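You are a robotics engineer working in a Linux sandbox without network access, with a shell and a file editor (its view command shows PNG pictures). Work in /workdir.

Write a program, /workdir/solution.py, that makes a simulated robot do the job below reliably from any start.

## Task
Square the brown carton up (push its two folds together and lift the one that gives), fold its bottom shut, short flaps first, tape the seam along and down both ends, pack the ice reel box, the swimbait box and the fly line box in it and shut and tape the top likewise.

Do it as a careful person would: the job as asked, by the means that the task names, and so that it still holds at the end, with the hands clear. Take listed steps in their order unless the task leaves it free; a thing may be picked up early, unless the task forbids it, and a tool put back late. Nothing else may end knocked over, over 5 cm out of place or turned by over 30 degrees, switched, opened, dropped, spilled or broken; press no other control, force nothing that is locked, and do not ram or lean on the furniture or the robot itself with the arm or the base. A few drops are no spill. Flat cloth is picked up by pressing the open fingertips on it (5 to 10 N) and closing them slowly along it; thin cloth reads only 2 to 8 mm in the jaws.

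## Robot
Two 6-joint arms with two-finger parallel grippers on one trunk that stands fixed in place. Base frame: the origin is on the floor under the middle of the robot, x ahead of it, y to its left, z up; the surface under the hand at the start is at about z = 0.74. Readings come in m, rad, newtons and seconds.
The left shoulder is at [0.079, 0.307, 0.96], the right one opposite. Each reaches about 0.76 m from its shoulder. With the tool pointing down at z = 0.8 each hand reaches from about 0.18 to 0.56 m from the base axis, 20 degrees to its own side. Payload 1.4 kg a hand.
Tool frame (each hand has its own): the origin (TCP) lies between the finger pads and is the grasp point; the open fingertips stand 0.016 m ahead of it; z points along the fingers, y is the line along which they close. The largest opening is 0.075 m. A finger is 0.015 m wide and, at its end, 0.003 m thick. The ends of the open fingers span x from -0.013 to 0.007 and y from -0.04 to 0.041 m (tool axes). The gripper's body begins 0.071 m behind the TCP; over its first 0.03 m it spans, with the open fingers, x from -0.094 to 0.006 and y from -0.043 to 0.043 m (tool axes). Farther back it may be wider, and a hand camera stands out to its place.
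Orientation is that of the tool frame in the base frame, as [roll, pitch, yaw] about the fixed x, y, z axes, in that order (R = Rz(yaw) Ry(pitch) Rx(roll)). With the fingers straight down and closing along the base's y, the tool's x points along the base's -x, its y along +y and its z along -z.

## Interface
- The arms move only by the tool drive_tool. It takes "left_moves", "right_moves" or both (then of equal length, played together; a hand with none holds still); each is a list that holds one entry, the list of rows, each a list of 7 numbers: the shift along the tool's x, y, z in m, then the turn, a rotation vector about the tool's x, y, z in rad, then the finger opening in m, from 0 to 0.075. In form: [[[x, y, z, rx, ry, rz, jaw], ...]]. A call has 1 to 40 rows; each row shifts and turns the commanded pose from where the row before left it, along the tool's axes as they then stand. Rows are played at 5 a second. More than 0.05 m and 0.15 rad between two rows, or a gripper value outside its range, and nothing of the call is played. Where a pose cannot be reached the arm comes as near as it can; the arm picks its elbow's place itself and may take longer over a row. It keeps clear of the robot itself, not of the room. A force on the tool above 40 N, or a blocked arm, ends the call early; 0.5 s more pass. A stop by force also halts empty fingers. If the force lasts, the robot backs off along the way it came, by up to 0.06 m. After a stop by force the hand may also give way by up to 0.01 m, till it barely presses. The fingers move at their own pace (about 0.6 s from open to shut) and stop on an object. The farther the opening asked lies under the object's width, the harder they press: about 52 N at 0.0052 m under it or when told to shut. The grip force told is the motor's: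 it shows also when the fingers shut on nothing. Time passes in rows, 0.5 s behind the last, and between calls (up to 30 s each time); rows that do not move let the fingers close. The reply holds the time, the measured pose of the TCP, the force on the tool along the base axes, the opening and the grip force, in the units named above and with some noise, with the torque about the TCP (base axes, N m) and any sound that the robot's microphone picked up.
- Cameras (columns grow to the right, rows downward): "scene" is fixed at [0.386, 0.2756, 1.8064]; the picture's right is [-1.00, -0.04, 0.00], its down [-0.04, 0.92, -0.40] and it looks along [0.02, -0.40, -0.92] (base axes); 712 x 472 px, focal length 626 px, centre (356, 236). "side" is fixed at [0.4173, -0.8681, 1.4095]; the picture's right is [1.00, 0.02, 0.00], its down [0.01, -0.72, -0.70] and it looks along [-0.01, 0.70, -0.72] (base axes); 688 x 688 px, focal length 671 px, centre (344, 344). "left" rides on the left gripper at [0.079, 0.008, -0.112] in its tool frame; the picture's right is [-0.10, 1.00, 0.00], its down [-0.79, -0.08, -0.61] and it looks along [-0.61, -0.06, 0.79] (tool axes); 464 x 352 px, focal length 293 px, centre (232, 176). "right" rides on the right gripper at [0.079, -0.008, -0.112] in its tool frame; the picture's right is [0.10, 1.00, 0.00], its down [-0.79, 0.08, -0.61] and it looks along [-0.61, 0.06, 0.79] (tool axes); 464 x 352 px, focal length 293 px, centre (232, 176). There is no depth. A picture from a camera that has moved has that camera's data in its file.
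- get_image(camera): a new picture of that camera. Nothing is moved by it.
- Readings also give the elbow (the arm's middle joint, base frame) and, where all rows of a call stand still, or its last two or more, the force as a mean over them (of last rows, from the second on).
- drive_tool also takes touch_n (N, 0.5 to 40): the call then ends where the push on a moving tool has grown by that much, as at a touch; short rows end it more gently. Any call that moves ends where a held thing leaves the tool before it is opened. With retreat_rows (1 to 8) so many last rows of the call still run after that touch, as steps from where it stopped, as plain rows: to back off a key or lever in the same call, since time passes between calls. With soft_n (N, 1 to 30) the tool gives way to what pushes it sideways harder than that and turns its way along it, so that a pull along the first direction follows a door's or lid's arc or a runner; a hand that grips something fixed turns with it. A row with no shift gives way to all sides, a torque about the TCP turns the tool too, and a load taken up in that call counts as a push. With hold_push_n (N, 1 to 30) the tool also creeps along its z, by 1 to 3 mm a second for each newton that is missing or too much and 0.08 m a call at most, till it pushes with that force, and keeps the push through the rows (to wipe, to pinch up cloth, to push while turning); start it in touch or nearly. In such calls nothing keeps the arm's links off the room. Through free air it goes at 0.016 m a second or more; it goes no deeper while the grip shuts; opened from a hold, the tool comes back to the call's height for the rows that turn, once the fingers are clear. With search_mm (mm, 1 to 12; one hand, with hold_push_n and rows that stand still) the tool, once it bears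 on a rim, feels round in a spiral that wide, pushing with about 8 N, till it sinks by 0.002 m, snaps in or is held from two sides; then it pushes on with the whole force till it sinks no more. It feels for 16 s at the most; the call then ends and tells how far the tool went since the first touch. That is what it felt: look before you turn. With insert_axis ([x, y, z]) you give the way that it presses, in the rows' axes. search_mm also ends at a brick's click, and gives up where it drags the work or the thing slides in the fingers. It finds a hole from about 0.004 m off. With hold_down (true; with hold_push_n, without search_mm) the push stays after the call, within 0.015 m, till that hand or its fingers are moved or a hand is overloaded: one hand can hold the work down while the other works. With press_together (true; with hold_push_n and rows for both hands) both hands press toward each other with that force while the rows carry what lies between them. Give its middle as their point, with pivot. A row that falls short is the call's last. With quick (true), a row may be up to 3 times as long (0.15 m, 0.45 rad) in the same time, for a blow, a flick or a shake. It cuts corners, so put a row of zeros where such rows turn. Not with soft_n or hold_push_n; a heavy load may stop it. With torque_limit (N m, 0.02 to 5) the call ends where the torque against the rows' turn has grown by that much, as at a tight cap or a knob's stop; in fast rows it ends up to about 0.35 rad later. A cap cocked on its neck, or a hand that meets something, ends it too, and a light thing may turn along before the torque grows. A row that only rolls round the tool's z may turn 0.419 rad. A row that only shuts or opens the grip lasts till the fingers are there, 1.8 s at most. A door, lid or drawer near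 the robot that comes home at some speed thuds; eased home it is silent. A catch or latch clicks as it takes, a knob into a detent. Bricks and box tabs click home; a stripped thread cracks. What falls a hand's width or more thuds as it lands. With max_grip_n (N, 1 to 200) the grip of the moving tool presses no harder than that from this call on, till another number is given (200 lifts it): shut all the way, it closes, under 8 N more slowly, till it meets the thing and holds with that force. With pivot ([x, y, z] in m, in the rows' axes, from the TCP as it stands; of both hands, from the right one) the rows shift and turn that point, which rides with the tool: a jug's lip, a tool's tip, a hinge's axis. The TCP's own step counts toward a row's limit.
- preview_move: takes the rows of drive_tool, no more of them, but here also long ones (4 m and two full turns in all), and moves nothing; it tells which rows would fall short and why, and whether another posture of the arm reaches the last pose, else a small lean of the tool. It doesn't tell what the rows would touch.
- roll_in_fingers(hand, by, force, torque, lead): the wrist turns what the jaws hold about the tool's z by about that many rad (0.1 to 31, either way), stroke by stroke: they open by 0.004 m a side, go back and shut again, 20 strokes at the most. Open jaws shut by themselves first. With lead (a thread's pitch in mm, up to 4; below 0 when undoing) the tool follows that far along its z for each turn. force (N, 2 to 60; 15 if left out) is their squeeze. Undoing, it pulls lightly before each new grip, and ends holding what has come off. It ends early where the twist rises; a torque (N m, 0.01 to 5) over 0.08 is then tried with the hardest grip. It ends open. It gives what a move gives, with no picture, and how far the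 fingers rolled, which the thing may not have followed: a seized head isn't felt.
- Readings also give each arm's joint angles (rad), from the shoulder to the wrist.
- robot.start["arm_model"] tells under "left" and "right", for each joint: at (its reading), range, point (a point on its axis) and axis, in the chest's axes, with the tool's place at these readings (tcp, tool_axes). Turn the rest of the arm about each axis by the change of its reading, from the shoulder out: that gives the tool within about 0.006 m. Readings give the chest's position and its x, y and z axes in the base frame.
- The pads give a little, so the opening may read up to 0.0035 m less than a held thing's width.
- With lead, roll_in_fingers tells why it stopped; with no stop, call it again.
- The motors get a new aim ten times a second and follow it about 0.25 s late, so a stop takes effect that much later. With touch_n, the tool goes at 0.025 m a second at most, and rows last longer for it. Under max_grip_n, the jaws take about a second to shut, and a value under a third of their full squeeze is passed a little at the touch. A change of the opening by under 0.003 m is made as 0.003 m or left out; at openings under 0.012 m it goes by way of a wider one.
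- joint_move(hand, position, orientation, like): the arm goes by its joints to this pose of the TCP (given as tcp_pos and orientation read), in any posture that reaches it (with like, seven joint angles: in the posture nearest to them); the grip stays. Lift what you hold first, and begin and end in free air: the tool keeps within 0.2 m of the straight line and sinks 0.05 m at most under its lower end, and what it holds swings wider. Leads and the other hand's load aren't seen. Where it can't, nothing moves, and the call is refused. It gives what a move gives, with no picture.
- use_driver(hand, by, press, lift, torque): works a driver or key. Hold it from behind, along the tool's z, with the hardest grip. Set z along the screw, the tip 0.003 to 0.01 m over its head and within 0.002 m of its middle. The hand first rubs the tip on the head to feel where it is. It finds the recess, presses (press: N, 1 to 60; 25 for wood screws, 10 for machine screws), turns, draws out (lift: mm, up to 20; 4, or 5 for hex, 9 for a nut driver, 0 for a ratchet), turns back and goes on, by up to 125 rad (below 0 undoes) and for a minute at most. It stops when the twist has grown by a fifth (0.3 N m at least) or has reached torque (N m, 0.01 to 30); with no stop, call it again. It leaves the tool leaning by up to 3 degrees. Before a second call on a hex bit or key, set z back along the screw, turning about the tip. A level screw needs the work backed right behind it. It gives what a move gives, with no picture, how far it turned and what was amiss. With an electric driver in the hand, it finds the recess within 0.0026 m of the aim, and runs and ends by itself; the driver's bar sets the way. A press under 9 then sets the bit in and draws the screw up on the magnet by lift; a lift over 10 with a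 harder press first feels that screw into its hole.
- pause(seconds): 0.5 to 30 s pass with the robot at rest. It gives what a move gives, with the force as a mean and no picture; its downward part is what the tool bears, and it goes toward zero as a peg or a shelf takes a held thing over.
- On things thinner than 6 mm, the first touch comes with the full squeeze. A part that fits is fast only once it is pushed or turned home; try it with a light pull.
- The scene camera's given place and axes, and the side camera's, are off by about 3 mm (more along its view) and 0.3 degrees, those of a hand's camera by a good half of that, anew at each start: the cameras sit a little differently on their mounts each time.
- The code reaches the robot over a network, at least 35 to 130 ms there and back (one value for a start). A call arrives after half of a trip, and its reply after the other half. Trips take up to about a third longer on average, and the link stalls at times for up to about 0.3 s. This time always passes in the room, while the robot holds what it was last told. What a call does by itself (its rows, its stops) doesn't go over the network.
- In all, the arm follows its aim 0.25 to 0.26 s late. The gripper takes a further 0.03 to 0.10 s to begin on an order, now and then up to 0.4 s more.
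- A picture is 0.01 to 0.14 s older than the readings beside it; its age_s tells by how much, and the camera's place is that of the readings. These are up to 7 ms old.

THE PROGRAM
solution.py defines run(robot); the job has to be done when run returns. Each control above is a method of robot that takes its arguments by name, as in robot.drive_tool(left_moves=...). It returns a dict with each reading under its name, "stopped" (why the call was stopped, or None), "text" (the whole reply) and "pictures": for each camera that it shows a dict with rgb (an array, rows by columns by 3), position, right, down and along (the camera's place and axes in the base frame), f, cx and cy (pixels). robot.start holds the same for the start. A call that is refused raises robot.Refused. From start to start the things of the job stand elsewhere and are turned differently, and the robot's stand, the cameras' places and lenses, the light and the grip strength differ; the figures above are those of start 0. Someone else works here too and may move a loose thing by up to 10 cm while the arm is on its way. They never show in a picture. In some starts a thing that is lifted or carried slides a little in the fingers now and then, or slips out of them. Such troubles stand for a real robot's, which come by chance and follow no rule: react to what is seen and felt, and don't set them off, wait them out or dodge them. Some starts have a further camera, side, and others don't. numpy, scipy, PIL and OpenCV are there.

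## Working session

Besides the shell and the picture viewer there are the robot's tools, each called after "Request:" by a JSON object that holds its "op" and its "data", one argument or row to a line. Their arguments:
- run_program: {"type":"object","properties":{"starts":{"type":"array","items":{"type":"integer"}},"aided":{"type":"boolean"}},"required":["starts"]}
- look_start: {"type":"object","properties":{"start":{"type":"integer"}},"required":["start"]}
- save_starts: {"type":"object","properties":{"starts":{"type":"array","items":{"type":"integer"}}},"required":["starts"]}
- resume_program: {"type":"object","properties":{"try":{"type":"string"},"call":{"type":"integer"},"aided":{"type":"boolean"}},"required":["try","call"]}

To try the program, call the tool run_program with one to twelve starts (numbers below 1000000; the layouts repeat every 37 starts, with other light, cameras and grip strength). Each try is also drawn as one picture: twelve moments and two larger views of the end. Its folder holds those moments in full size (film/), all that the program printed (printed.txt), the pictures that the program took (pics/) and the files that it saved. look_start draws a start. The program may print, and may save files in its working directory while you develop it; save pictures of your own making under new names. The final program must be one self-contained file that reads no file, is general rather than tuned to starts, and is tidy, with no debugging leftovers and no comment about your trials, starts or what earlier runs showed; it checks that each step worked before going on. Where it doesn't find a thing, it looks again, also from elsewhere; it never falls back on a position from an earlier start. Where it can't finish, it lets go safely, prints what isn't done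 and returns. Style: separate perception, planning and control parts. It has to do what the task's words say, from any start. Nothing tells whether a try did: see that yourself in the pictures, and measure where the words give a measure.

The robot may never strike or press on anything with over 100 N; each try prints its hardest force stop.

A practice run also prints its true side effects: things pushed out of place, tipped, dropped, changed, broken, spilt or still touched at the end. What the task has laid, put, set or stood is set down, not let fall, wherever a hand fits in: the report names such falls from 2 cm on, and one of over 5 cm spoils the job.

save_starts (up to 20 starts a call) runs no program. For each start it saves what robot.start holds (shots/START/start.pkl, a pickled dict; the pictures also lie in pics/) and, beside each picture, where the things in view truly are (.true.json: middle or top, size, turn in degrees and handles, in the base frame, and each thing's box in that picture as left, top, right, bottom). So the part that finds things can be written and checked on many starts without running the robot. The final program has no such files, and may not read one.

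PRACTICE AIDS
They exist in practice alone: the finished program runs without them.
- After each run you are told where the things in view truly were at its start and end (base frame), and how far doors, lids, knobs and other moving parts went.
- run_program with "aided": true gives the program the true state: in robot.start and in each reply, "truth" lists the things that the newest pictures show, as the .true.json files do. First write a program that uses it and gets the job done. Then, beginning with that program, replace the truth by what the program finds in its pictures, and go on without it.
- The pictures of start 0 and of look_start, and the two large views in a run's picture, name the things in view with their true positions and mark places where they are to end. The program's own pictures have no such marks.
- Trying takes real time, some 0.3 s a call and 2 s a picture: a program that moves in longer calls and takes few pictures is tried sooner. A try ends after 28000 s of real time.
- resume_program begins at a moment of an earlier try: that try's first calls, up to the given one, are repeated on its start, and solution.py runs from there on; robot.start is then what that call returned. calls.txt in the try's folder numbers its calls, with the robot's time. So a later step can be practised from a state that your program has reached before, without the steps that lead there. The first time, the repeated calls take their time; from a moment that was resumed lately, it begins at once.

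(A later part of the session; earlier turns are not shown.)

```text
truly, parts that move: brown carton left wall turns from 90 (shut) to 0 (open) degrees: 2 at the start, 2 to 135 on the way, 87.4 at the end; brown carton left top flap turns from 90 (shut) to 0 (open) degrees: 0 at the start, 0 to 146.8 on the way, 90 at the end; brown carton left bottom flap turns from 90 (shut) to 0 (open) degrees: 0 at the start, -5.2 to 148.1 on the way, 89.7 at the end; brown carton front top flap turns from 90 (shut) to 0 (open) degrees: 0 at the start, -0.8 to 90.3 on the way, 90.3 at the end; brown carton front bottom flap turns from 90 (shut) to 0 (open) degrees: 0 at the start, -1.5 to 90.3 on the way, 90 at the end; brown carton back wall turns from 90 (shut) to 0 (open) degrees: 178 at the start, 45 to 178 on the way, 92.6 at the end; brown carton back top flap turns from 90 (shut) to 0 (open) degrees: 0 at the start, -1 to 90.4 on the way, 90.3 at the end; brown carton back bottom flap turns from 90 (shut) to 0 (open) degrees: 0 at the start, 0 to 90.3 on the way, 90 at the end
end call 593 t=1219 real=1589 w87 b 90 90? 90 90 t 90 90 90 90 @0.474,-0.130,0.792 y-40 t90

start 49: the program ran to its end; ended at 1440 s after 794 calls; force stops 0; side effects: none; picture: runs/098_start49/film.png
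truly, at the start (base frame, m): brown carton middle [0.459, -0.231, 0.742], turned -54.0 degrees; ice reel box middle [0.444, -0.024, 0.76], turned 14.0 degrees; brown carton inside top [0.423, -0.257, 0.818], turned -54.0 degrees; swimbait box middle [0.473, 0.074, 0.755], turned 161.0 degrees; fly line box middle [0.664, -0.047, 0.757], turned 0.0 degrees; brown carton left bottom flap middle [0.37, -0.252, 0.748], turned to 0.0 degrees (shut 90.0, open 0.0); brown carton front bottom flap middle [0.387, -0.283, 0.742], turned to 0.0 degrees (shut 90.0, open 0.0); brown carton left wall middle [0.439, -0.203, 0.748], turned to 2.0 degrees (shut 90.0, open 0.0); brown carton back bottom flap middle [0.474, -0.405, 0.751], turned to 0.0 degrees (shut 90.0, open 0.0); brown carton left top flap middle [0.508, -0.153, 0.748], turned to 0.0 degrees (shut 90.0, open 0.0); brown carton back wall middle [0.546, -0.353, 0.751], turned to 178.0 degrees (shut 90.0, open 0.0); brown carton front top flap middle [0.532, -0.18, 0.742], turned to 0.0 degrees (shut 90.0, open 0.0); brown carton right bottom flap middle [0.498, -0.431, 0.744], turned to -0.0 degrees (shut 90.0, open 0.0); brown carton back top flap middle [0.619, -0.302, 0.751], turned to 0.0 degrees (shut 90.0, open 0.0); red tape gun middle [0.514, -0.596, 0.769], turned 10.0 degrees
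truly, at the end (base frame, m): brown carton middle [0.47, -0.123, 0.792], turned -39.0 degrees; ice reel box middle [0.448, -0.157, 0.767], turned -39.0 degrees; brown carton inside top [0.422, -0.182, 0.748], turned -39.0 degrees; swimbait box middle [0.419, -0.19, 0.801], turned -128.0 degrees; fly line box middle [0.409, -0.217, 0.765], turned -41.0 degrees; brown carton back top flap middle [0.402, -0.217, 0.843], turned to 90.3 degrees (shut 90.0, open 0.0); brown carton back wall middle [0.378, -0.246, 0.792], turned to 92.6 degrees (shut 90.0, open 0.0); brown carton right top flap middle [0.481, -0.232, 0.839], turned to 90.0 degrees (shut 90.0, open 0.0); brown carton left top flap middle [0.368, -0.137, 0.839], turned to 90.1 degrees (shut 90.0, open 0.0); brown carton front top flap middle [0.446, -0.152, 0.843], turned to 90.3 degrees (shut 90.0, open 0.0); brown carton right wall middle [0.511, -0.255, 0.792], turned to 87.4 degrees (shut 90.0, open 0.0)
truly, parts that move: brown carton left bottom flap turns from 90 (shut) to 0 (open) degrees: 0 at the start, -5.2 to 147.4 on the way, 89.7 at the end; brown carton front bottom flap turns from 90 (shut) to 0 (open) degrees: 0 at the start, 0 to 90.3 on the way, 90 at the end; brown carton left wall turns from 90 (shut) to 0 (open) degrees: 2 at the start, 2 to 135 on the way, 87.4 at the end; brown carton back bottom flap turns from 90 (shut) to 0 (open) degrees: 0 at the start, 0 to 90.3 on the way, 90 at the end; brown carton left top flap turns from 90 (shut) to 0 (open) degrees: 0 at the start, 0 to 149.2 on the way, 90.1 at the end; brown carton back wall turns from 90 (shut) to 0 (open) degrees: 178 at the start, 45 to 178 on the way, 92.6 at the end; brown carton front top flap turns from 90 (shut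) to 0 (open) degrees: 0 at the start, 0 to 90.3 on the way, 90.3 at the end; brown carton right bottom flap turns from 90 (shut) to 0 (open) degrees: -0 at the start, -0.7 to 149.4 on the way, 89.7 at the end
trying again: the ice reel box has slipped out of the fingers
trying again: the fly line box is not where it was
trying again: the fly line box is not where it was
trying again: the fly line box is not where it was
trying again: the fly line box has slipped out of the fingers
end call 794 t=1440 real=1765 w87 b 90? 90? 90? 90? t 90 90 90 90 @0.470,-0.123,0.792 y-39 t90

start 37: the program ran to its end; ended at 1201 s after 585 calls; force stops 0; side effects: none; picture: runs/098_start37/film.png
truly, at the start (base frame, m): brown carton middle [0.421, -0.241, 0.742], turned -97.0 degrees; ice reel box middle [0.646, 0.127, 0.76], turned -164.0 degrees; brown carton inside top [0.376, -0.236, 0.818], turned -97.0 degrees; swimbait box middle [0.503, 0.061, 0.755], turned -95.0 degrees; fly line box middle [0.344, -0.005, 0.757], turned 53.0 degrees; brown carton left bottom flap middle [0.34, -0.196, 0.748], turned to 0.0 degrees (shut 90.0, open 0.0); brown carton front bottom flap middle [0.332, -0.231, 0.742], turned to 0.0 degrees (shut 90.0, open 0.0); brown carton back bottom flap middle [0.315, -0.38, 0.751], turned to 0.0 degrees (shut 90.0, open 0.0); brown carton left wall middle [0.425, -0.206, 0.748], turned to 2.0 degrees (shut 90.0, open 0.0); brown carton back wall middle [0.403, -0.39, 0.751], turned to 178.0 degrees (shut 90.0, open 0.0); brown carton left top flap middle [0.509, -0.216, 0.748], turned to 0.0 degrees (shut 90.0, open 0.0); brown carton front top flap middle [0.509, -0.252, 0.742], turned to 0.0 degrees (shut 90.0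, open 0.0); brown carton back top flap middle [0.491, -0.401, 0.751], turned to 0.0 degrees (shut 90.0, open 0.0)
truly, at the end (base frame, m): brown carton middle [0.464, -0.121, 0.792], turned -40.0 degrees; ice reel box middle [0.445, -0.158, 0.766], turned -39.0 degrees; brown carton inside top [0.415, -0.18, 0.748], turned -40.0 degrees; swimbait box middle [0.412, -0.18, 0.8], turned -129.0 degrees; fly line box middle [0.402, -0.21, 0.765], turned 140.0 degrees; brown carton back wall middle [0.371, -0.244, 0.792], turned to 92.6 degrees (shut 90.0, open 0.0); brown carton back top flap middle [0.396, -0.214, 0.843], turned to 90.3 degrees (shut 90.0, open 0.0); brown carton right top flap middle [0.474, -0.231, 0.839], turned to 90.1 degrees (shut 90.0, open 0.0); red tape gun middle [0.466, -0.597, 0.769], turned 9.0 degrees; brown carton back bottom flap middle [0.396, -0.214, 0.742], turned to 90.0 degrees (shut 90.0, open 0.0); brown carton left top flap middle [0.362, -0.134, 0.839], turned to 90.2 degrees (shut 90.0, open 0.0); brown carton right wall middle [0.504, -0.254, 0.792], turned to 87.4 degrees (shut 90.0, open 0.0); brown carton front top flap middle [0.44, -0.151, 0.843], turned to 90.3 degrees (shut 90.0, open 0.0); brown carton left wall middle [0.331, -0.111, 0.792], turned to 87.4 degrees (shut 90.0, open 0.0); brown carton left bottom flap middle [0.362, -0.134, 0.745], turned to 89.7 degrees (shut 90.0, open 0.0); brown carton front bottom flap middle [0.44, -0.151, 0.742], turned to 90.0 degrees (shut 90.0, open 0.0)
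truly, parts that move: brown carton left bottom flap turns from 90 (shut) to 0 (open) degrees: 0 at the start, -5.2 to 148.5 on the way, 89.7 at the end; brown carton front bottom flap turns from 90 (shut) to 0 (open) degrees: 0 at the start, -1 to 90.3 on the way, 90 at the end; brown carton back bottom flap turns from 90 (shut) to 0 (open) degrees: 0 at the start, 0 to 90.3 on the way, 90 at the end; brown carton left wall turns from 90 (shut) to 0 (open) degrees: 2 at the start, 2 to 135 on the way, 87.4 at the end; brown carton back wall turns from 90 (shut) to 0 (open) degrees: 178 at the start, 45 to 178 on the way, 92.6 at the end; brown carton left top flap turns from 90 (shut) to 0 (open) degrees: 0 at the start, 0 to 148.8 on the way, 90.2 at the end; brown carton front top flap turns from 90 (shut) to 0 (open) degrees: 0 at the start, 0 to 90.3 on the way, 90.3 at the end; brown carton back top flap turns from 90 (shut) to 0 (open) degrees: 0 at the start, -1.6 to 90.3 on the way, 90.3 at the end
end call 585 t=1201 real=1526 w87 b 90 90? 90 90 t 90 90 90 90 @0.464,-0.121,0.792 y-40 t90

start 38: the program ran to its end; ended at 1361 s after 699 calls; force stops 0; side effects: none; picture: runs/098_start38/film.png
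truly, at the start (base frame, m): brown carton middle [0.393, -0.163, 0.742], turned -74.0 degrees; ice reel box middle [0.383, 0.038, 0.76], turned 133.0 degrees; brown carton inside top [0.35, -0.175, 0.818], turned -74.0 degrees; swimbait box middle [0.361, 0.17, 0.755], turned 70.0 degrees; fly line box middle [0.556, 0.131, 0.757], turned 63.0 degrees; brown carton front bottom flap middle [0.308, -0.187, 0.742], turned to 0.0 degrees (shut 90.0, open 0.0); brown carton left bottom flap middle [0.302, -0.152, 0.748], turned to 0.0 degrees (shut 90.0, open 0.0); brown carton back bottom flap middle [0.349, -0.331, 0.751], turned to 0.0 degrees (shut 90.0, open 0.0); brown carton left wall middle [0.383, -0.129, 0.748], turned to 2.0 degrees (shut 90.0, open 0.0); brown carton back wall middle [0.434, -0.307, 0.751], turned to 178.0 degrees (shut 90.0, open 0.0); brown carton right bottom flap middle [0.362, -0.364, 0.744], turned to -0.0 degrees (shut 90.0, open 0.0); brown carton right wall middle [0.444, -0.341, 0.744], turned to 2.0 degrees (shut 90.0, open 0.0); brown carton front top flap middle [0.479, -0.138, 0.742], turned to 0.0 degrees (shut 90.0, open 0.0); brown carton left top flap middle [0.465, -0.106, 0.748], turned to 0.0 degrees (shut 90.0, open 0.0); brown carton back top flap middle [0.52, -0.282, 0.751], turned to 0.0 degrees (shut 90.0, open 0.0); brown carton right top flap middle [0.525, -0.317, 0.744], turned to -0.0 degrees (shut 90.0, open 0.0)
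truly, at the end (base frame, m): brown carton middle [0.465, -0.123, 0.792], turned -39.0 degrees; ice reel box middle [0.45, -0.163, 0.766], turned 141.0 degrees; brown carton inside top [0.417, -0.183, 0.748], turned -39.0 degrees; swimbait box middle [0.414, -0.189, 0.8], turned 51.0 degrees; fly line box middle [0.404, -0.215, 0.765], turned -40.0 degrees; brown carton back top flap middle [0.398, -0.217, 0.843], turned to 90.3 degrees (shut 90.0, open 0.0); brown carton back wall middle [0.374, -0.247, 0.792], turned to 92.6 degrees (shut 90.0, open 0.0); brown carton right top flap middle [0.476, -0.232, 0.839], turned to 90.0 degrees (shut 90.0, open 0.0); red tape gun middle [0.462, -0.55, 0.769], turned 10.0 degrees; brown carton left top flap middle [0.363, -0.137, 0.839], turned to 90.2 degrees (shut 90.0, open 0.0); brown carton front top flap middle [0.441, -0.153, 0.843], turned to 90.3 degrees (shut 90.0, open 0.0); brown carton right wall middle [0.507, -0.255, 0.792], turned to 87.4 degrees (shut 90.0, open 0.0); brown carton back bottom flap middle [0.398, -0.217, 0.742], turned to 90.0 degrees (shut 90.0, open 0.0); brown carton left wall middle [0.332, -0.115, 0.792], turned to 87.4 degrees (shut 90.0, open 0.0); brown carton left bottom flap middle [0.363, -0.137, 0.745], turned to 89.7 degrees (shut 90.0, open 0.0)
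truly, parts that move: brown carton front bottom flap turns from 90 (shut) to 0 (open) degrees: 0 at the start, 0 to 90.3 on the way, 90 at the end; brown carton left bottom flap turns from 90 (shut) to 0 (open) degrees: 0 at the start, -5.3 to 148.3 on the way, 89.7 at the end; brown carton back bottom flap turns from 90 (shut) to 0 (open) degrees: 0 at the start, -1.3 to 90.3 on the way, 90 at the end; brown carton left wall turns from 90 (shut) to 0 (open) degrees: 2 at the start, 2 to 135 on the way, 87.4 at the end; brown carton back wall turns from 90 (shut) to 0 (open) degrees: 178 at the start, 45 to 178 on the way, 92.6 at the end; brown carton right bottom flap turns from 90 (shut) to 0 (open) degrees: -0 at the start, -0 to 144.4 on the way, 89.7 at the end; brown carton right wall turns from 90 (shut) to 0 (open) degrees: 2 at the start, 2 to 135 on the way, 87.4 at the end; brown carton front top flap turns from 90 (shut) to 0 (open) degrees: 0 at the start, 0 to 90.3 on the way, 90.3 at the end
trying again: the fly line box is not where it was
trying again: the tape gun has slipped out of the fingers
trying again: the arms find no way to tape the seam
end call 699 t=1361 real=1678 w87? b 90 90? 90? 90 t 90 90? 90 90 @0.465,-0.123,0.792 y-39 t90

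start 40: the program ran to its end; ended at 1302 s after 645 calls; force stops 0; side effects: none; picture: runs/098_start40/film.png
truly, at the start (base frame, m): brown carton middle [0.522, -0.019, 0.742], turned -105.0 degrees; ice reel box middle [0.389, 0.238, 0.76], turned 14.0 degrees; brown carton inside top [0.479, -0.007, 0.818], turned -105.0 degrees; swimbait box middle [0.551, 0.292, 0.755], turned -155.0 degrees; fly line box middle [0.743, 0.189, 0.757], turned 152.0 degrees; brown carton back bottom flap middle [0.396, -0.14, 0.751], turned to 0.0 degrees (shut 90.0, open 0.0); brown carton right bottom flap middle [0.391, -0.175, 0.744], turned to -0.0 degrees (shut 90.0, open 0.0); brown carton front bottom flap middle [0.436, 0.005, 0.742], turned to 0.0 degrees (shut 90.0, open 0.0); brown carton back wall middle [0.482, -0.163, 0.751], turned to 178.0 degrees (shut 90.0, open 0.0); brown carton left bottom flap middle [0.449, 0.038, 0.748], turned to 0.0 degrees (shut 90.0, open 0.0); brown carton right wall middle [0.472, -0.197, 0.744], turned to 2.0 degrees (shut 90.0, open 0.0); brown carton left wall middle [0.531, 0.015, 0.748], turned to 2.0 degrees (shut 90.0, open 0.0); brown carton back top flap middle [0.567, -0.187, 0.751], turned to 0.0 degrees (shut 90.0, open 0.0); brown carton right top flap middle [0.554, -0.22, 0.744], turned to -0.0 degrees (shut 90.0, open 0.0); brown carton front top flap middle [0.607, -0.043, 0.742], turned to 0.0 degrees (shut 90.0, open 0.0); brown carton left top flap middle [0.613, -0.008, 0.748], turned to 0.0 degrees (shut 90.0, open 0.0)
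truly, at the end (base frame, m): brown carton middle [0.474, -0.124, 0.792], turned -43.0 degrees; ice reel box middle [0.45, -0.155, 0.767], turned -45.0 degrees; brown carton inside top [0.422, -0.18, 0.748], turned -43.0 degrees; swimbait box middle [0.426, -0.182, 0.801], turned 47.0 degrees; fly line box middle [0.4, -0.205, 0.765], turned 134.0 degrees; brown carton back wall middle [0.374, -0.24, 0.792], turned to 92.6 degrees (shut 90.0, open 0.0); brown carton back top flap middle [0.4, -0.213, 0.843], turned to 90.3 degrees (shut 90.0, open 0.0); brown carton right top flap middle [0.477, -0.234, 0.839], turned to 90.0 degrees (shut 90.0, open 0.0); red tape gun middle [0.518, -0.396, 0.769], turned 10.0 degrees; brown carton back bottom flap middle [0.4, -0.213, 0.742], turned to 90.0 degrees (shut 90.0, open 0.0); brown carton right wall middle [0.506, -0.259, 0.792], turned to 87.4 degrees (shut 90.0, open 0.0); brown carton left top flap middle [0.371, -0.131, 0.839], turned to 90.0 degrees (shut 90.0, open 0.0); brown carton front top flap middle [0.448, -0.152, 0.843], turned to 90.3 degrees (shut 90.0, open 0.0); brown carton right bottom flap middle [0.477, -0.234, 0.745], turned to 89.7 degrees (shut 90.0, open 0.0); brown carton left wall middle [0.342, -0.106, 0.792], turned to 87.4 degrees (shut 90.0, open 0.0); brown carton left bottom flap middle [0.371, -0.131, 0.745], turned to 89.7 degrees (shut 90.0, open 0.0)
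truly, parts that move: brown carton back bottom flap turns from 90 (shut) to 0 (open) degrees: 0 at the start, 0 to 90.3 on the way, 90 at the end; brown carton right bottom flap turns from 90 (shut) to 0 (open) degrees: -0 at the start, -0.4 to 144.5 on the way, 89.7 at the end; brown carton front bottom flap turns from 90 (shut) to 0 (open) degrees: 0 at the start, 0 to 90.3 on the way, 90 at the end; brown carton back wall turns from 90 (shut) to 0 (open) degrees: 178 at the start, 45 to 178 on the way, 92.6 at the end; brown carton left bottom flap turns from 90 (shut) to 0 (open) degrees: 0 at the start, -5.3 to 145.2 on the way, 89.7 at the end; brown carton right wall turns from 90 (shut) to 0 (open) degrees: 2 at the start, 2 to 135 on the way, 87.4 at the end; brown carton left wall turns from 90 (shut) to 0 (open) degrees: 2 at the start, 2 to 135 on the way, 87.4 at the end; brown carton back top flap turns from 90 (shut) to 0 (open) degrees: 0 at the start, -1.9 to 90.4 on the way, 90.3 at the end
trying again: left hand out of reach, approached as far as the arm can: row 9 (row 9: the arm can't take that pose from this posture; short by 0.009 m and 0.07 rad)
end call 645 t=1302 real=1593 w87 b 90 90 90? 90 t 90 90 90 90 @0.474,-0.124,0.792 y-43 t90

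start 41: the program ran to its end; ended at 1279 s after 618 calls; force stops 0; side effects: none; picture: runs/098_start41/film.png
truly, at the start (base frame, m): brown carton middle [0.342, -0.228, 0.742], turned -72.0 degrees; ice reel box middle [0.275, -0.032, 0.76], turned 180.0 degrees; brown carton inside top [0.299, -0.242, 0.818], turned -72.0 degrees; swimbait box middle [0.41, 0.169, 0.755], turned -56.0 degrees; fly line box middle [0.445, 0.015, 0.757], turned 175.0 degrees; brown carton left bottom flap middle [0.25, -0.221, 0.748], turned to 0.0 degrees (shut 90.0, open 0.0); brown carton front bottom flap middle [0.257, -0.255, 0.742], turned to 0.0 degrees (shut 90.0, open 0.0); brown carton left wall middle [0.331, -0.195, 0.748], turned to 2.0 degrees (shut 90.0, open 0.0); brown carton back bottom flap middle [0.303, -0.398, 0.751], turned to 0.0 degrees (shut 90.0, open 0.0); brown carton back wall middle [0.388, -0.371, 0.751], turned to 178.0 degrees (shut 90.0, open 0.0); brown carton left top flap middle [0.412, -0.169, 0.748], turned to 0.0 degrees (shut 90.0, open 0.0); brown carton front top flap middle [0.426, -0.201, 0.742], turned to 0.0 degrees (shut 90.0, open 0.0); brown carton right bottom flap middle [0.318, -0.43, 0.744], turned to -0.0 degrees (shut 90.0, open 0.0); brown carton right wall middle [0.399, -0.404, 0.744], turned to 2.0 degrees (shut 90.0, open 0.0); brown carton back top flap middle [0.472, -0.343, 0.751], turned to 0.0 degrees (shut 90.0, open 0.0); brown carton right top flap middle [0.48, -0.378, 0.744], turned to -0.0 degrees (shut 90.0, open 0.0)
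truly, at the end (base frame, m): brown carton middle [0.472, -0.13, 0.792], turned -41.0 degrees; ice reel box middle [0.448, -0.169, 0.766], turned 140.0 degrees; brown carton inside top [0.422, -0.188, 0.748], turned -41.0 degrees; swimbait box middle [0.419, -0.188, 0.8], turned -129.0 degrees; fly line box middle [0.4, -0.218, 0.765], turned 139.0 degrees; brown carton back top flap middle [0.4, -0.221, 0.843], turned to 90.3 degrees (shut 90.0, open 0.0); brown carton back wall middle [0.376, -0.25, 0.792], turned to 91.9 degrees (shut 90.0, open 0.0); brown carton right top flap middle [0.479, -0.238, 0.839], turned to 90.2 degrees (shut 90.0, open 0.0); red tape gun middle [0.427, -0.598, 0.769], turned 12.0 degrees; brown carton left top flap middle [0.368, -0.141, 0.839], turned to 90.4 degrees (shut 90.0, open 0.0); brown carton front top flap middle [0.447, -0.159, 0.843], turned to 90.3 degrees (shut 90.0, open 0.0); brown carton right wall middle [0.509, -0.262, 0.792], turned to 88.1 degrees (shut 90.0, open 0.0); brown carton back bottom flap middle [0.4, -0.221, 0.742], turned to 90.0 degrees (shut 90.0, open 0.0); brown carton left wall middle [0.339, -0.117, 0.792], turned to 88.1 degrees (shut 90.0, open 0.0); brown carton right bottom flap middle [0.479, -0.238, 0.745], turned to 89.7 degrees (shut 90.0, open 0.0); brown carton left bottom flap middle [0.368, -0.141, 0.745], turned to 89.7 degrees (shut 90.0, open 0.0)
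truly, parts that move: brown carton left bottom flap turns from 90 (shut) to 0 (open) degrees: 0 at the start, -5.4 to 147.7 on the way, 89.7 at the end; brown carton front bottom flap turns from 90 (shut) to 0 (open) degrees: 0 at the start, -0.2 to 90.3 on the way, 90 at the end; brown carton left wall turns from 90 (shut) to 0 (open) degrees: 2 at the start, 2 to 135 on the way, 88.1 at the end; brown carton back bottom flap turns from 90 (shut) to 0 (open) degrees: 0 at the start, 0 to 90.3 on the way, 90 at the end; brown carton back wall turns from 90 (shut) to 0 (open) degrees: 178 at the start, 45 to 178 on the way, 91.9 at the end; brown carton left top flap turns from 90 (shut) to 0 (open) degrees: 0 at the start, -2.7 to 148.1 on the way, 90.4 at the end; brown carton front top flap turns from 90 (shut) to 0 (open) degrees: 0 at the start, 0 to 90.3 on the way, 90.3 at the end; brown carton right bottom flap turns from 90 (shut) to 0 (open) degrees: -0 at the start, -0.8 to 145.6 on the way, 89.7 at the end
trying again: the ice reel box has slipped out of the fingers
end call 618 t=1279 real=1633 w88 b 90 90 90? 90 t 90 90 90 90 @0.472,-0.130,0.792 y-41 t90

start 43: the program ran to its end; ended at 1236 s after 631 calls; force stops 0; side effects: none; picture: runs/098_start43/film.png
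truly, at the start (base frame, m): brown carton middle [0.513, -0.082, 0.742], turned -70.0 degrees; ice reel box middle [0.385, 0.119, 0.76], turned -17.0 degrees; brown carton inside top [0.471, -0.097, 0.818], turned -70.0 degrees; swimbait box middle [0.479, 0.261, 0.755], turned 169.0 degrees; fly line box middle [0.648, 0.121, 0.757], turned -174.0 degrees; brown carton left bottom flap middle [0.421, -0.078, 0.748], turned to 0.0 degrees (shut 90.0, open 0.0); brown carton front bottom flap middle [0.43, -0.113, 0.742], turned to 0.0 degrees (shut 90.0, open 0.0); brown carton back bottom flap middle [0.481, -0.253, 0.751], turned to 0.0 degrees (shut 90.0, open 0.0); brown carton left wall middle [0.501, -0.049, 0.748], turned to 2.0 degrees (shut 90.0, open 0.0); brown carton left top flap middle [0.581, -0.02, 0.748], turned to 0.0 degrees (shut 90.0, open 0.0); brown carton right bottom flap middle [0.497, -0.285, 0.744], turned to -0.0 degrees (shut 90.0, open 0.0); brown carton back wall middle [0.564, -0.223, 0.751], turned to 178.0 degrees (shut 90.0, open 0.0); brown carton front top flap middle [0.597, -0.052, 0.742], turned to 0.0 degrees (shut 90.0, open 0.0); brown carton right wall middle [0.576, -0.256, 0.744], turned to 2.0 degrees (shut 90.0, open 0.0); brown carton back top flap middle [0.648, -0.193, 0.751], turned to 0.0 degrees (shut 90.0, open 0.0)
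truly, at the end (base frame, m): brown carton middle [0.468, -0.124, 0.792], turned -39.0 degrees; ice reel box middle [0.45, -0.155, 0.767], turned -38.0 degrees; brown carton inside top [0.42, -0.184, 0.748], turned -39.0 degrees; swimbait box middle [0.421, -0.185, 0.801], turned 51.0 degrees; fly line box middle [0.41, -0.216, 0.765], turned -35.0 degrees; brown carton back wall middle [0.377, -0.248, 0.792], turned to 92.5 degrees (shut 90.0, open 0.0); brown carton back top flap middle [0.401, -0.218, 0.843], turned to 90.3 degrees (shut 90.0, open 0.0); brown carton right top flap middle [0.479, -0.234, 0.839], turned to 90.2 degrees (shut 90.0, open 0.0); red tape gun middle [0.515, -0.498, 0.769], turned 11.0 degrees; brown carton left top flap middle [0.366, -0.139, 0.839], turned to 90.2 degrees (shut 90.0, open 0.0); brown carton back bottom flap middle [0.401, -0.218, 0.742], turned to 90.0 degrees (shut 90.0, open 0.0); brown carton right wall middle [0.51, -0.256, 0.792], turned to 87.5 degrees (shut 90.0, open 0.0); brown carton front top flap middle [0.444, -0.154, 0.843], turned to 90.3 degrees (shut 90.0, open 0.0); brown carton right bottom flap middle [0.479, -0.234, 0.745], turned to 89.7 degrees (shut 90.0, open 0.0); brown carton left wall middle [0.335, -0.117, 0.792], turned to 87.5 degrees (shut 90.0, open 0.0); brown carton left bottom flap middle [0.366, -0.139, 0.745], turned to 89.7 degrees (shut 90.0, open 0.0)
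truly, parts that move: brown carton left bottom flap turns from 90 (shut) to 0 (open) degrees: 0 at the start, -5.3 to 143.6 on the way, 89.7 at the end; brown carton front bottom flap turns from 90 (shut) to 0 (open) degrees: 0 at the start, -0.8 to 90.3 on the way, 90 at the end; brown carton back bottom flap turns from 90 (shut) to 0 (open) degrees: 0 at the start, 0 to 90.3 on the way, 90 at the end; brown carton left wall turns from 90 (shut) to 0 (open) degrees: 2 at the start, 2 to 135 on the way, 87.5 at the end; brown carton left top flap turns from 90 (shut) to 0 (open) degrees: 0 at the start, 0 to 146.4 on the way, 90.2 at the end; brown carton right bottom flap turns from 90 (shut) to 0 (open) degrees: -0 at the start, -0.2 to 146.4 on the way, 89.7 at the end; brown carton back wall turns from 90 (shut) to 0 (open) degrees: 178 at the start, 45 to 178 on the way, 92.5 at the end; brown carton front top flap turns from 90 (shut) to 0 (open) degrees: 0 at the start, 0 to 90.3 on the way, 90.3 at the end
end call 631 t=1236 real=1536 w88 b 90 90 90? 90 t 90 90 90 90 @0.468,-0.124,0.792 y-39 t90

start 57: the program ran to its end; ended at 653 s after 311 calls; force stops 0; side effects: none; picture: runs/098_start57/film.png
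truly, at the start (base frame, m): brown carton middle [0.45, -0.042, 0.742], turned -69.0 degrees; ice reel box middle [0.36, 0.321, 0.76], turned 58.0 degrees; brown carton inside top [0.409, -0.058, 0.818], turned -69.0 degrees; swimbait box middle [0.4, 0.188, 0.755], turned 105.0 degrees; fly line box middle [0.543, 0.208, 0.757], turned 125.0 degrees; brown carton left bottom flap middle [0.358, -0.04, 0.748], turned to 0.0 degrees (shut 90.0, open 0.0); brown carton front bottom flap middle [0.367, -0.074, 0.742], turned to 0.0 degrees (shut 90.0, open 0.0); brown carton back bottom flap middle [0.421, -0.214, 0.751], turned to 0.0 degrees (shut 90.0, open 0.0); brown carton left wall middle [0.438, -0.009, 0.748], turned to 2.0 degrees (shut 90.0, open 0.0); brown carton right bottom flap middle [0.438, -0.245, 0.744], turned to -0.0 degrees (shut 90.0, open 0.0); brown carton back wall middle [0.504, -0.182, 0.751], turned to 178.0 degrees (shut 90.0, open 0.0); brown carton left top flap middle [0.517, 0.021, 0.748], turned to 0.0 degrees (shut 90.0, open 0.0); brown carton front top flap middle [0.533, -0.01, 0.742], turned to 0.0 degrees (shut 90.0, open 0.0); brown carton back top flap middle [0.587, -0.15, 0.751], turned to 0.0 degrees (shut 90.0, open 0.0); red tape gun middle [0.414, -0.396, 0.769], turned 10.0 degrees
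truly, at the end (base frame, m): brown carton middle [0.439, -0.068, 0.866], turned 141.0 degrees; ice reel box middle [0.36, 0.321, 0.76], turned 58.0 degrees; swimbait box middle [0.441, 0.248, 0.755], turned 75.0 degrees; fly line box middle [0.543, 0.208, 0.757], turned 125.0 degrees; brown carton left wall middle [0.477, -0.197, 0.866], turned to 88.1 degrees (shut 90.0, open 0.0); brown carton left top flap middle [0.476, -0.196, 0.782], turned to 1.0 degrees (shut 90.0, open 0.0); brown carton left bottom flap middle [0.448, -0.172, 0.914], turned to 88.4 degrees (shut 90.0, open 0.0); red tape gun middle [0.782, -0.521, 0.767], turned -178.0 degrees; brown carton back wall middle [0.34, -0.185, 0.866], turned to 91.9 degrees (shut 90.0, open 0.0); brown carton back top flap middle [0.34, -0.185, 0.778], turned to 0.1 degrees (shut 90.0, open 0.0); brown carton back bottom flap middle [0.356, -0.165, 0.946], turned to 41.8 degrees (shut 90.0, open 0.0); brown carton front bottom flap middle [0.421, -0.091, 0.942], turned to 49.1 degrees (shut 90.0, open 0.0); brown carton front top flap middle [0.439, -0.069, 0.778], turned to 1.3 degrees (shut 90.0, open 0.0); brown carton right wall middle [0.302, -0.057, 0.866], turned to 88.1 degrees (shut 90.0, open 0.0); brown carton right top flap middle [0.302, -0.056, 0.782], turned to 0.1 degrees (shut 90.0, open 0.0)
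truly, parts that move: brown carton left bottom flap turns from 90 (shut) to 0 (open) degrees: 0 at the start, -5.2 to 145.8 on the way, 88.4 at the end; brown carton front bottom flap turns from 90 (shut) to 0 (open) degrees: 0 at the start, -0.3 to 90.3 on the way, 49.1 at the end; brown carton back bottom flap turns from 90 (shut) to 0 (open) degrees: 0 at the start, -1.7 to 80.4 on the way, 41.8 at the end; brown carton left wall turns from 90 (shut) to 0 (open) degrees: 2 at the start, 2 to 135 on the way, 88.1 at the end; brown carton right bottom flap turns from 90 (shut) to 0 (open) degrees: -0 at the start, -0 to 147.3 on the way, 88.5 at the end; brown carton back wall turns from 90 (shut) to 0 (open) degrees: 178 at the start, 45 to 178 on the way, 91.9 at the end; brown carton left top flap turns from 90 (shut) to 0 (open) degrees: 0 at the start, 0 to 1 on the way, 1 at the end; brown carton front top flap turns from 90 (shut) to 0 (open) degrees: 0 at the start, -0.5 to 3.8 on the way, 1.3 at the end
trying again: the tape gun has slipped out of the fingers
FAILED 7 taping the bottom Stuck('the tape gun is nowhere to be seen') search:2523<f:3199<find_anew:2548<recover:2716<achieve:2685<seal:3037

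start 90: the program ran to its end; ended at 1069 s after 575 calls; force stops 1, the hardest at 40 N; side effects: order lure on the floor; picture: runs/098_start90/film.png
truly, at the start (base frame, m): ice reel box middle [0.498, 0.075, 0.76], turned -73.0 degrees; brown carton inside top [0.455, -0.135, 0.818], turned -78.0 degrees; swimbait box middle [0.624, 0.073, 0.755], turned -47.0 degrees; fly line box middle [0.571, 0.24, 0.757], turned -104.0 degrees; brown carton front bottom flap middle [0.412, -0.145, 0.742], turned to 0.0 degrees (shut 90.0, open 0.0); brown carton left bottom flap middle [0.408, -0.11, 0.748], turned to 0.0 degrees (shut 90.0, open 0.0); brown carton back bottom flap middle [0.444, -0.291, 0.751], turned to 0.0 degrees (shut 90.0, open 0.0); brown carton left wall middle [0.491, -0.092, 0.748], turned to 2.0 degrees (shut 90.0, open 0.0); brown carton right bottom flap middle [0.455, -0.325, 0.744], turned to -0.0 degrees (shut 90.0, open 0.0); brown carton back wall middle [0.531, -0.272, 0.751], turned to 178.0 degrees (shut 90.0, open 0.0); brown carton right wall middle [0.538, -0.307, 0.744], turned to 2.0 degrees (shut 90.0, open 0.0); brown carton left top flap middle [0.574, -0.074, 0.748], turned to 0.0 degrees (shut 90.0, open 0.0); brown carton front top flap middle [0.586, -0.107, 0.742], turned to 0.0 degrees (shut 90.0, open 0.0); brown carton back top flap middle [0.618, -0.253, 0.751], turned to 0.0 degrees (shut 90.0, open 0.0); brown carton right top flap middle [0.621, -0.289, 0.744], turned to -0.0 degrees (shut 90.0, open 0.0)
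truly, at the end (base frame, m): brown carton middle [0.472, 0.177, 0.792], turned -54.0 degrees; ice reel box middle [0.446, 0.147, 0.766], turned -51.0 degrees; swimbait box middle [0.508, 0.835, 0.022], turned -97.0 degrees; fly line box middle [0.386, 0.11, 0.765], turned 127.0 degrees; brown carton left top flap middle [0.346, 0.219, 0.877], turned to -0.3 degrees (shut 90.0, open 0.0); brown carton left wall middle [0.346, 0.219, 0.792], turned to 87.4 degrees (shut 90.0, open 0.0); brown carton right wall middle [0.479, 0.039, 0.792], turned to 87.4 degrees (shut 90.0, open 0.0); brown carton right top flap middle [0.479, 0.039, 0.877], turned to -0.0 degrees (shut 90.0, open 0.0); brown carton back wall middle [0.352, 0.081, 0.792], turned to 92.6 degrees (shut 90.0, open 0.0); brown carton right bottom flap middle [0.455, 0.069, 0.746], turned to 89.9 degrees (shut 90.0, open 0.0); brown carton back top flap middle [0.352, 0.081, 0.881], turned to -0.7 degrees (shut 90.0, open 0.0); brown carton front top flap middle [0.471, 0.177, 0.881], turned to 1.3 degrees (shut 90.0, open 0.0); brown carton back bottom flap middle [0.383, 0.104, 0.742], turned to 90.2 degrees (shut 90.0, open 0.0); brown carton left bottom flap middle [0.37, 0.189, 0.746], turned to 89.9 degrees (shut 90.0, open 0.0); red tape gun middle [0.519, -0.55, 0.769], turned 33.0 degrees; brown carton front bottom flap middle [0.441, 0.155, 0.742], turned to 90.2 degrees (shut 90.0, open 0.0)
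truly, parts that move: brown carton front bottom flap turns from 90 (shut) to 0 (open) degrees: 0 at the start, 0 to 90.3 on the way, 90.2 at the end; brown carton left bottom flap turns from 90 (shut) to 0 (open) degrees: 0 at the start, -5.2 to 148.2 on the way, 89.9 at the end; brown carton back bottom flap turns from 90 (shut) to 0 (open) degrees: 0 at the start, 0 to 90.3 on the way, 90.2 at the end; brown carton left wall turns from 90 (shut) to 0 (open) degrees: 2 at the start, 2 to 135 on the way, 87.4 at the end; brown carton right bottom flap turns from 90 (shut) to 0 (open) degrees: -0 at the start, -0.7 to 147.6 on the way, 89.9 at the end; brown carton back wall turns from 90 (shut) to 0 (open) degrees: 178 at the start, 45 to 178 on the way, 92.6 at the end; brown carton right wall turns from 90 (shut) to 0 (open) degrees: 2 at the start, 2 to 135 on the way, 87.4 at the end; brown carton left top flap turns from 90 (shut) to 0 (open) degrees: 0 at the start, -0.3 to 0 on the way, -0.3 at the end
trying again: stopped in row 5 (right hand): the force on the tool passed its limit at 40 N (the readings are from after the stop); the commanded pose is now the measured one
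trying again: the fly line box is not where it was
trying again: the fly line box is not where it was
trying again: the fly line box is not where it was
trying again: the fly line box is not where it was
trying again: the fly line box is not where it was
trying again: the fly line box is not where it was
trying again: the fly line box is not where it was
trying again: the fly line box is not where it was
FAILED 11 packing the swimbait box Stuck('the swimbait box is nowhere to be seen') search:2523<f:3199<find_anew:2548<locate:2543<f:3199<approach:2725

start 44: the program ran to its end; ended at 1255 s after 626 calls; force stops 0; side effects: none; picture: runs/098_start44/film.png
truly, at the start (base frame, m): brown carton middle [0.314, -0.22, 0.742], turned -47.0 degrees; ice reel box middle [0.281, 0.12, 0.76], turned 81.0 degrees; brown carton inside top [0.281, -0.25, 0.818], turned -47.0 degrees; swimbait box middle [0.391, 0.06, 0.755], turned -91.0 degrees; fly line box middle [0.483, 0.015, 0.757], turned 31.0 degrees; brown carton back wall middle [0.416, -0.329, 0.751], turned to 178.0 degrees (shut 90.0, open 0.0); brown carton back bottom flap middle [0.351, -0.39, 0.751], turned to 0.0 degrees (shut 90.0, open 0.0); brown carton right wall middle [0.44, -0.355, 0.744], turned to 2.0 degrees (shut 90.0, open 0.0); brown carton back top flap middle [0.481, -0.268, 0.751], turned to 0.0 degrees (shut 90.0, open 0.0); brown carton right bottom flap middle [0.378, -0.413, 0.744], turned to -0.0 degrees (shut 90.0, open 0.0); brown carton front bottom flap middle [0.249, -0.28, 0.742], turned to 0.0 degrees (shut 90.0, open 0.0); brown carton left wall middle [0.29, -0.194, 0.748], turned to 2.0 degrees (shut 90.0, open 0.0); brown carton right top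 flap middle [0.502, -0.296, 0.744], turned to -0.0 degrees (shut 90.0, open 0.0); brown carton left bottom flap middle [0.228, -0.252, 0.748], turned to 0.0 degrees (shut 90.0, open 0.0); brown carton front top flap middle [0.378, -0.159, 0.742], turned to 0.0 degrees (shut 90.0, open 0.0); brown carton left top flap middle [0.352, -0.136, 0.748], turned to 0.0 degrees (shut 90.0, open 0.0)
truly, at the end (base frame, m): brown carton middle [0.461, -0.12, 0.792], turned -38.0 degrees; ice reel box middle [0.438, -0.153, 0.767], turned 144.0 degrees; brown carton inside top [0.414, -0.181, 0.748], turned -38.0 degrees; swimbait box middle [0.417, -0.18, 0.802], turned -127.0 degrees; fly line box middle [0.401, -0.215, 0.765], turned -36.0 degrees; brown carton back top flap middle [0.396, -0.215, 0.843], turned to 90.3 degrees (shut 90.0, open 0.0); brown carton back wall middle [0.373, -0.245, 0.792], turned to 92.6 degrees (shut 90.0, open 0.0); red tape gun middle [0.374, -0.597, 0.769], turned 12.0 degrees; brown carton right top flap middle [0.474, -0.229, 0.839], turned to 90.0 degrees (shut 90.0, open 0.0); brown carton left top flap middle [0.359, -0.136, 0.839], turned to 90.0 degrees (shut 90.0, open 0.0); brown carton front top flap middle [0.438, -0.15, 0.843], turned to 90.3 degrees (shut 90.0, open 0.0); brown carton right wall middle [0.505, -0.251, 0.792], turned to 87.4 degrees (shut 90.0, open 0.0); brown carton back bottom flap middle [0.396, -0.215, 0.742], turned to 90.0 degrees (shut 90.0, open 0.0); brown carton left wall middle [0.328, -0.115, 0.792], turned to 87.4 degrees (shut 90.0, open 0.0); brown carton left bottom flap middle [0.359, -0.136, 0.745], turned to 89.7 degrees (shut 90.0, open 0.0)
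truly, parts that move: brown carton back wall turns from 90 (shut) to 0 (open) degrees: 178 at the start, 45 to 178 on the way, 92.6 at the end; brown carton back bottom flap turns from 90 (shut) to 0 (open) degrees: 0 at the start, -1 to 90.3 on the way, 90 at the end; brown carton right wall turns from 90 (shut) to 0 (open) degrees: 2 at the start, 2 to 135 on the way, 87.4 at the end; brown carton back top flap turns from 90 (shut) to 0 (open) degrees: 0 at the start, -0.8 to 90.3 on the way, 90.3 at the end; brown carton right bottom flap turns from 90 (shut) to 0 (open) degrees: -0 at the start, -1.8 to 145.9 on the way, 89.7 at the end; brown carton front bottom flap turns from 90 (shut) to 0 (open) degrees: 0 at the start, -1.5 to 90.3 on the way, 90 at the end; brown carton left wall turns from 90 (shut) to 0 (open) degrees: 2 at the start, 2 to 135 on the way, 87.4 at the end; brown carton right top flap turns from 90 (shut) to 0 (open) degrees: -0 at the start, -5.2 to 143.5 on the way, 90 at the end
end call 626 t=1255 real=1555 w87 b 90 90? 90? 90 t 90 90 90 90 @0.461,-0.120,0.792 y-38 t90
```

```bash
cd /workdir; cut -c1-230 runs/098_start57/log.txt | sed -n '/===== 7/,$p' | grep -v "   fit" | tail -52
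```

```text
[272 538s] take_gun:2992 | r[ 0.39  -0.508  0.791] e[-7. -1. -7.] 2.6d F[ 1. -2. -5.] g22 held[-0. -1.  3.] w88 b 89 89 49 42 t 0? -0 1 0 @0.477,-0.109,0.866 y135 t90
[273 547s] tape:3043>travel | r[ 0.548 -0.28   1.098] e[ -6.   0. -12.] 4.1d F[-2.  0. -5.] g22 held[-4. -2. 10.] roller[154.   0.  43.] true[156.  11.  44.] 
[274 549s] inspect_load:2566>travel | l[ 0.395 -0.228  1.118] e[-0. -1. -1.] 1.0d F[-0.  1. -1.] g30 
[277 549s] LOAD tape gun [-0.046 -0.017 -0.01 ] [ 0.334  0.    -0.943] err[ 1.7 -1.7 13.3] handle[ 4.1 -1.9  9. ] 
[278 551s]    ! ['heard: thud', 'stopped in row 4 (right hand): the held thing left the tool; the commanded pose is now the measured one']
PRINT trying again: the tape gun has slipped out of the fingers
[279 552s]    MOVED tape gun [0.77, -0.503, 0.769] 176.0 -> [0.782, -0.52, 0.767] -178.0 175
[279 552s] withdraw:2435 | l[ 0.395 -0.228  1.118] e[-0.  0.  0.] 0.1d F[-1.  1. -0.] g30 | r[ 0.556 -0.279  1.071] e[0. 0. 0.] 0.0d F[-0. -0.  1.] g0 w88 b 88 89? 49 42 t 1 0 1 0 @0.439,-0.068,0.866 y141 t90
[280 554s] withdraw:2444 | r[ 0.554 -0.279  1.162] e[-1.  0.  1.] 0.4d F[-1.  0. -2.] g0 w88 b 88 89? 49 42 t 1 0 1 0 @0.439,-0.068,0.866 y141 t90
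[281 559s] clear_hands:2703>travel | l[0.268 0.443 0.961] e[1. 2. 1.] 0.5d F[ 0. -0. -0.] g30 
[282 562s] clear_hands:2703>travel | r[ 0.266 -0.44   1.041] e[-1.  1.  1.] 0.4d F[ 0. -1.  0.] g0 
[283 562s]    find brown carton 45 102 0.44 1
[283 562s] LOC brown carton (0.387,-0.108,0.867,-93) ['sc'] err[ 24.5 -44.3   1. ] -54.4d lean0.1 up[90. 94. 53. 40.]  w88 b 88 89? 49 42 t 1 0? 1? 0 @0.439,-0.068,0.866 y141 t90
[285 562s]    find brown carton 99 114 0.87 2
[285 562s]    find brown carton 99 114 0.87 2
[286 570s] look_on_flaps:2581>travel | r[ 0.427 -0.242  1.068] e[-2. -1.  0.] 0.5d F[-1. -0.  0.] g0 
[288 574s] look_on_flaps:2581>travel | l[0.371 0.078 0.988] e[ 0.  2. -0.] 0.6d F[-0.  1.  0.] g30 
[290 574s] LOC brown carton (0.388,-0.125,0.867,-39) ['ri', 'le', 'sc'] err[-2.5  2.3  1. ] +0.0d lean-0.6 up[90. 94. 52. 44.]  w88 b 88 88 49 42 t 1 0 1 0 @0.439,-0.068,0.866 y141 t90
[290 574s] FLAPS (0.388,-0.125,0.867,-39) err[-2.5  2.4  1. ] +0.0d lean-0.6 up[90. 94. 52. 44.]  w88 b 88 88 49 42 t 1 0 1 0 @0.439,-0.068,0.866 y141 t90
[290 574s]    find tape gun 3 18 0.17 1
[291 578s] search:2518>travel | l[0.267 0.442 0.961] e[1. 1. 1.] 0.5d F[ 1.  2. -0.] g30 
[292 583s] search:2518>travel | r[ 0.267 -0.441  1.04 ] e[ 0. -0. -0.] 0.6d F[ 0. -1.  1.] g0 
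[293 583s]    find tape gun 3 18 0.17 1
[293 583s]    find tape gun 3 18 0.17 1
[294 586s] look_over:2475>travel | r[ 0.324 -0.405  0.975] e[-1.  0. -0.] 0.5d F[-1.  0. -1.] g0 
[295 586s]    find tape gun 3 18 0.17 2
[295 586s]    find tape gun 3 18 0.17 2
[296 590s] look_over:2475>travel | l[0.293 0.305 0.938] e[-0.  0.  0.] 0.2d F[1. 0. 0.] g30 
[297 590s]    find tape gun 6 27 0.22 3
[297 590s]    find tape gun 6 27 0.22 3
[298 595s] look_over:2475>travel | l[0.439 0.222 0.883] e[-3.  1.  1.] 0.7d F[-1.  0.  0.] g30 
[299 595s]    find tape gun 12 46 0.26 4
[299 595s]    find tape gun 12 46 0.26 4
[300 602s] look_over:2475>travel | r[ 0.349 -0.371  0.912] e[-1. -1.  0.] 0.5d F[-0.  0.  0.] g0 
[301 602s]    find tape gun 12 46 0.26 5
[301 602s]    find tape gun 12 46 0.26 5
[302 610s] look_over:2475>travel | l[0.314 0.339 0.864] e[ 1.  1. -0.] 0.5d F[ 0.  0. -0.] g30 
[303 610s]    find tape gun 12 46 0.26 6
[303 610s]    find tape gun 12 46 0.26 6
[304 618s] look_over:2475>travel | r[ 0.24  -0.404  1.043] e[ 1.  1. -1.] 0.5d F[ 1. -0.  0.] g0 
[305 618s]    find tape gun 12 46 0.26 7
[305 618s]    find tape gun 12 46 0.26 7
[306 628s] look_over:2475>travel | l[0.289 0.375 0.946] e[-0.  1. -0.] 0.3d F[ 0.  0. -1.] g30 
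[307 628s]    find tape gun 11 58 0.19 8
[307 628s]    find tape gun 11 58 0.19 8
[308 640s] look_over:2475>travel | r[ 0.345 -0.488  0.933] e[-1.  2.  2.] 0.6d F[-0.  0.  0.] g0 
[309 640s]    find tape gun 20 82 0.24 9
[309 640s]    find tape gun 20 82 0.24 9
[310 653s] look_over:2475>travel | r[ 0.498 -0.424  0.828] e[ 0. -1.  2.] 0.5d F[0. 0. 0.] g0 
[311 653s]    find tape gun 20 82 0.24 10
[311 653s]    find tape gun 20 82 0.24 10
PRINT FAILED 7 taping the bottom Stuck('the tape gun is nowhere to be seen') search:2523<f:3199<find_anew:2548<recover:2716<achieve:2685<seal:3037
```

```bash
cd /workdir; grep -n "=====\|PRINT\|MOVED" runs/098_start90/log.txt | cut -c1-200
```

```text
2:[1 1s] ===== 0 finding the things real=1
32:[32 72s] ===== 1 making room real=122
55:[46 95s]    MOVED fly line box [0.571, 0.24, 0.757] -104.0 -> [0.592, 0.315, 0.757] -103.0 0
64:[52 106s]    MOVED fly line box [0.592, 0.315, 0.757] -103.0 -> [0.587, 0.32, 0.762] -103.0 10
66:[53 107s]    MOVED fly line box [0.587, 0.32, 0.762] -103.0 -> [0.594, 0.32, 0.757] -104.0 0
75:[58 112s] ===== 2 laying the carton straight real=171
84:[68 127s] ===== 3 squaring the carton up real=185
115:[89 178s] ===== 4 standing the carton bottom up real=236
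141:[105 210s] ===== 5 folding the bottom's short flaps real=278
229:[184 371s] ===== 6 folding the bottom's long flaps real=468
265:[218 449s] ===== 7 taping the bottom real=553
270:PRINT trying again: stopped in row 5 (right hand): the force on the tool passed its limit at 40 N (the readings are from after the stop); the commanded pose is now the measured one
368:[307 628s] ===== 8 turning the carton over real=791
419:[349 706s] ===== 9 packing the ice reel box real=876
436:[365 732s]    MOVED ice reel box [0.452, 0.085, 0.775] -54.0 -> [0.453, 0.087, 0.766] -55.0 3
440:[368 737s] ===== 10 packing the fly line box real=909
445:PRINT trying again: the fly line box is not where it was
462:PRINT trying again: the fly line box is not where it was
489:[397 791s]    MOVED ice reel box [0.451, 0.086, 0.766] -55.0 -> [0.442, 0.143, 0.766] -54.0 3
508:PRINT trying again: the fly line box is not where it was
534:PRINT trying again: the fly line box is not where it was
564:PRINT trying again: the fly line box is not where it was
594:PRINT trying again: the fly line box is not where it was
623:PRINT trying again: the fly line box is not where it was
650:PRINT trying again: the fly line box is not where it was
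680:[518 975s]    MOVED swimbait box [0.551, 0.373, 0.779] -16.0 -> [0.543, 0.376, 0.787] -17.0 33
682:[519 979s]    MOVED swimbait box [0.543, 0.376, 0.787] -17.0 -> [0.508, 0.835, 0.022] -97.0 90
707:[541 1013s]    MOVED ice reel box [0.442, 0.143, 0.766] -54.0 -> [0.447, 0.147, 0.766] -51.0 3
708:[541 1013s]    MOVED fly line box [0.388, 0.11, 0.776] 127.0 -> [0.386, 0.11, 0.765] 127.0 0
713:[546 1021s] ===== 11 packing the swimbait box real=1215
755:PRINT FAILED 11 packing the swimbait box Stuck('the swimbait box is nowhere to be seen') search:2523<f:3199<find_anew:2548<locate:2543<f:3199<approach:2725
```

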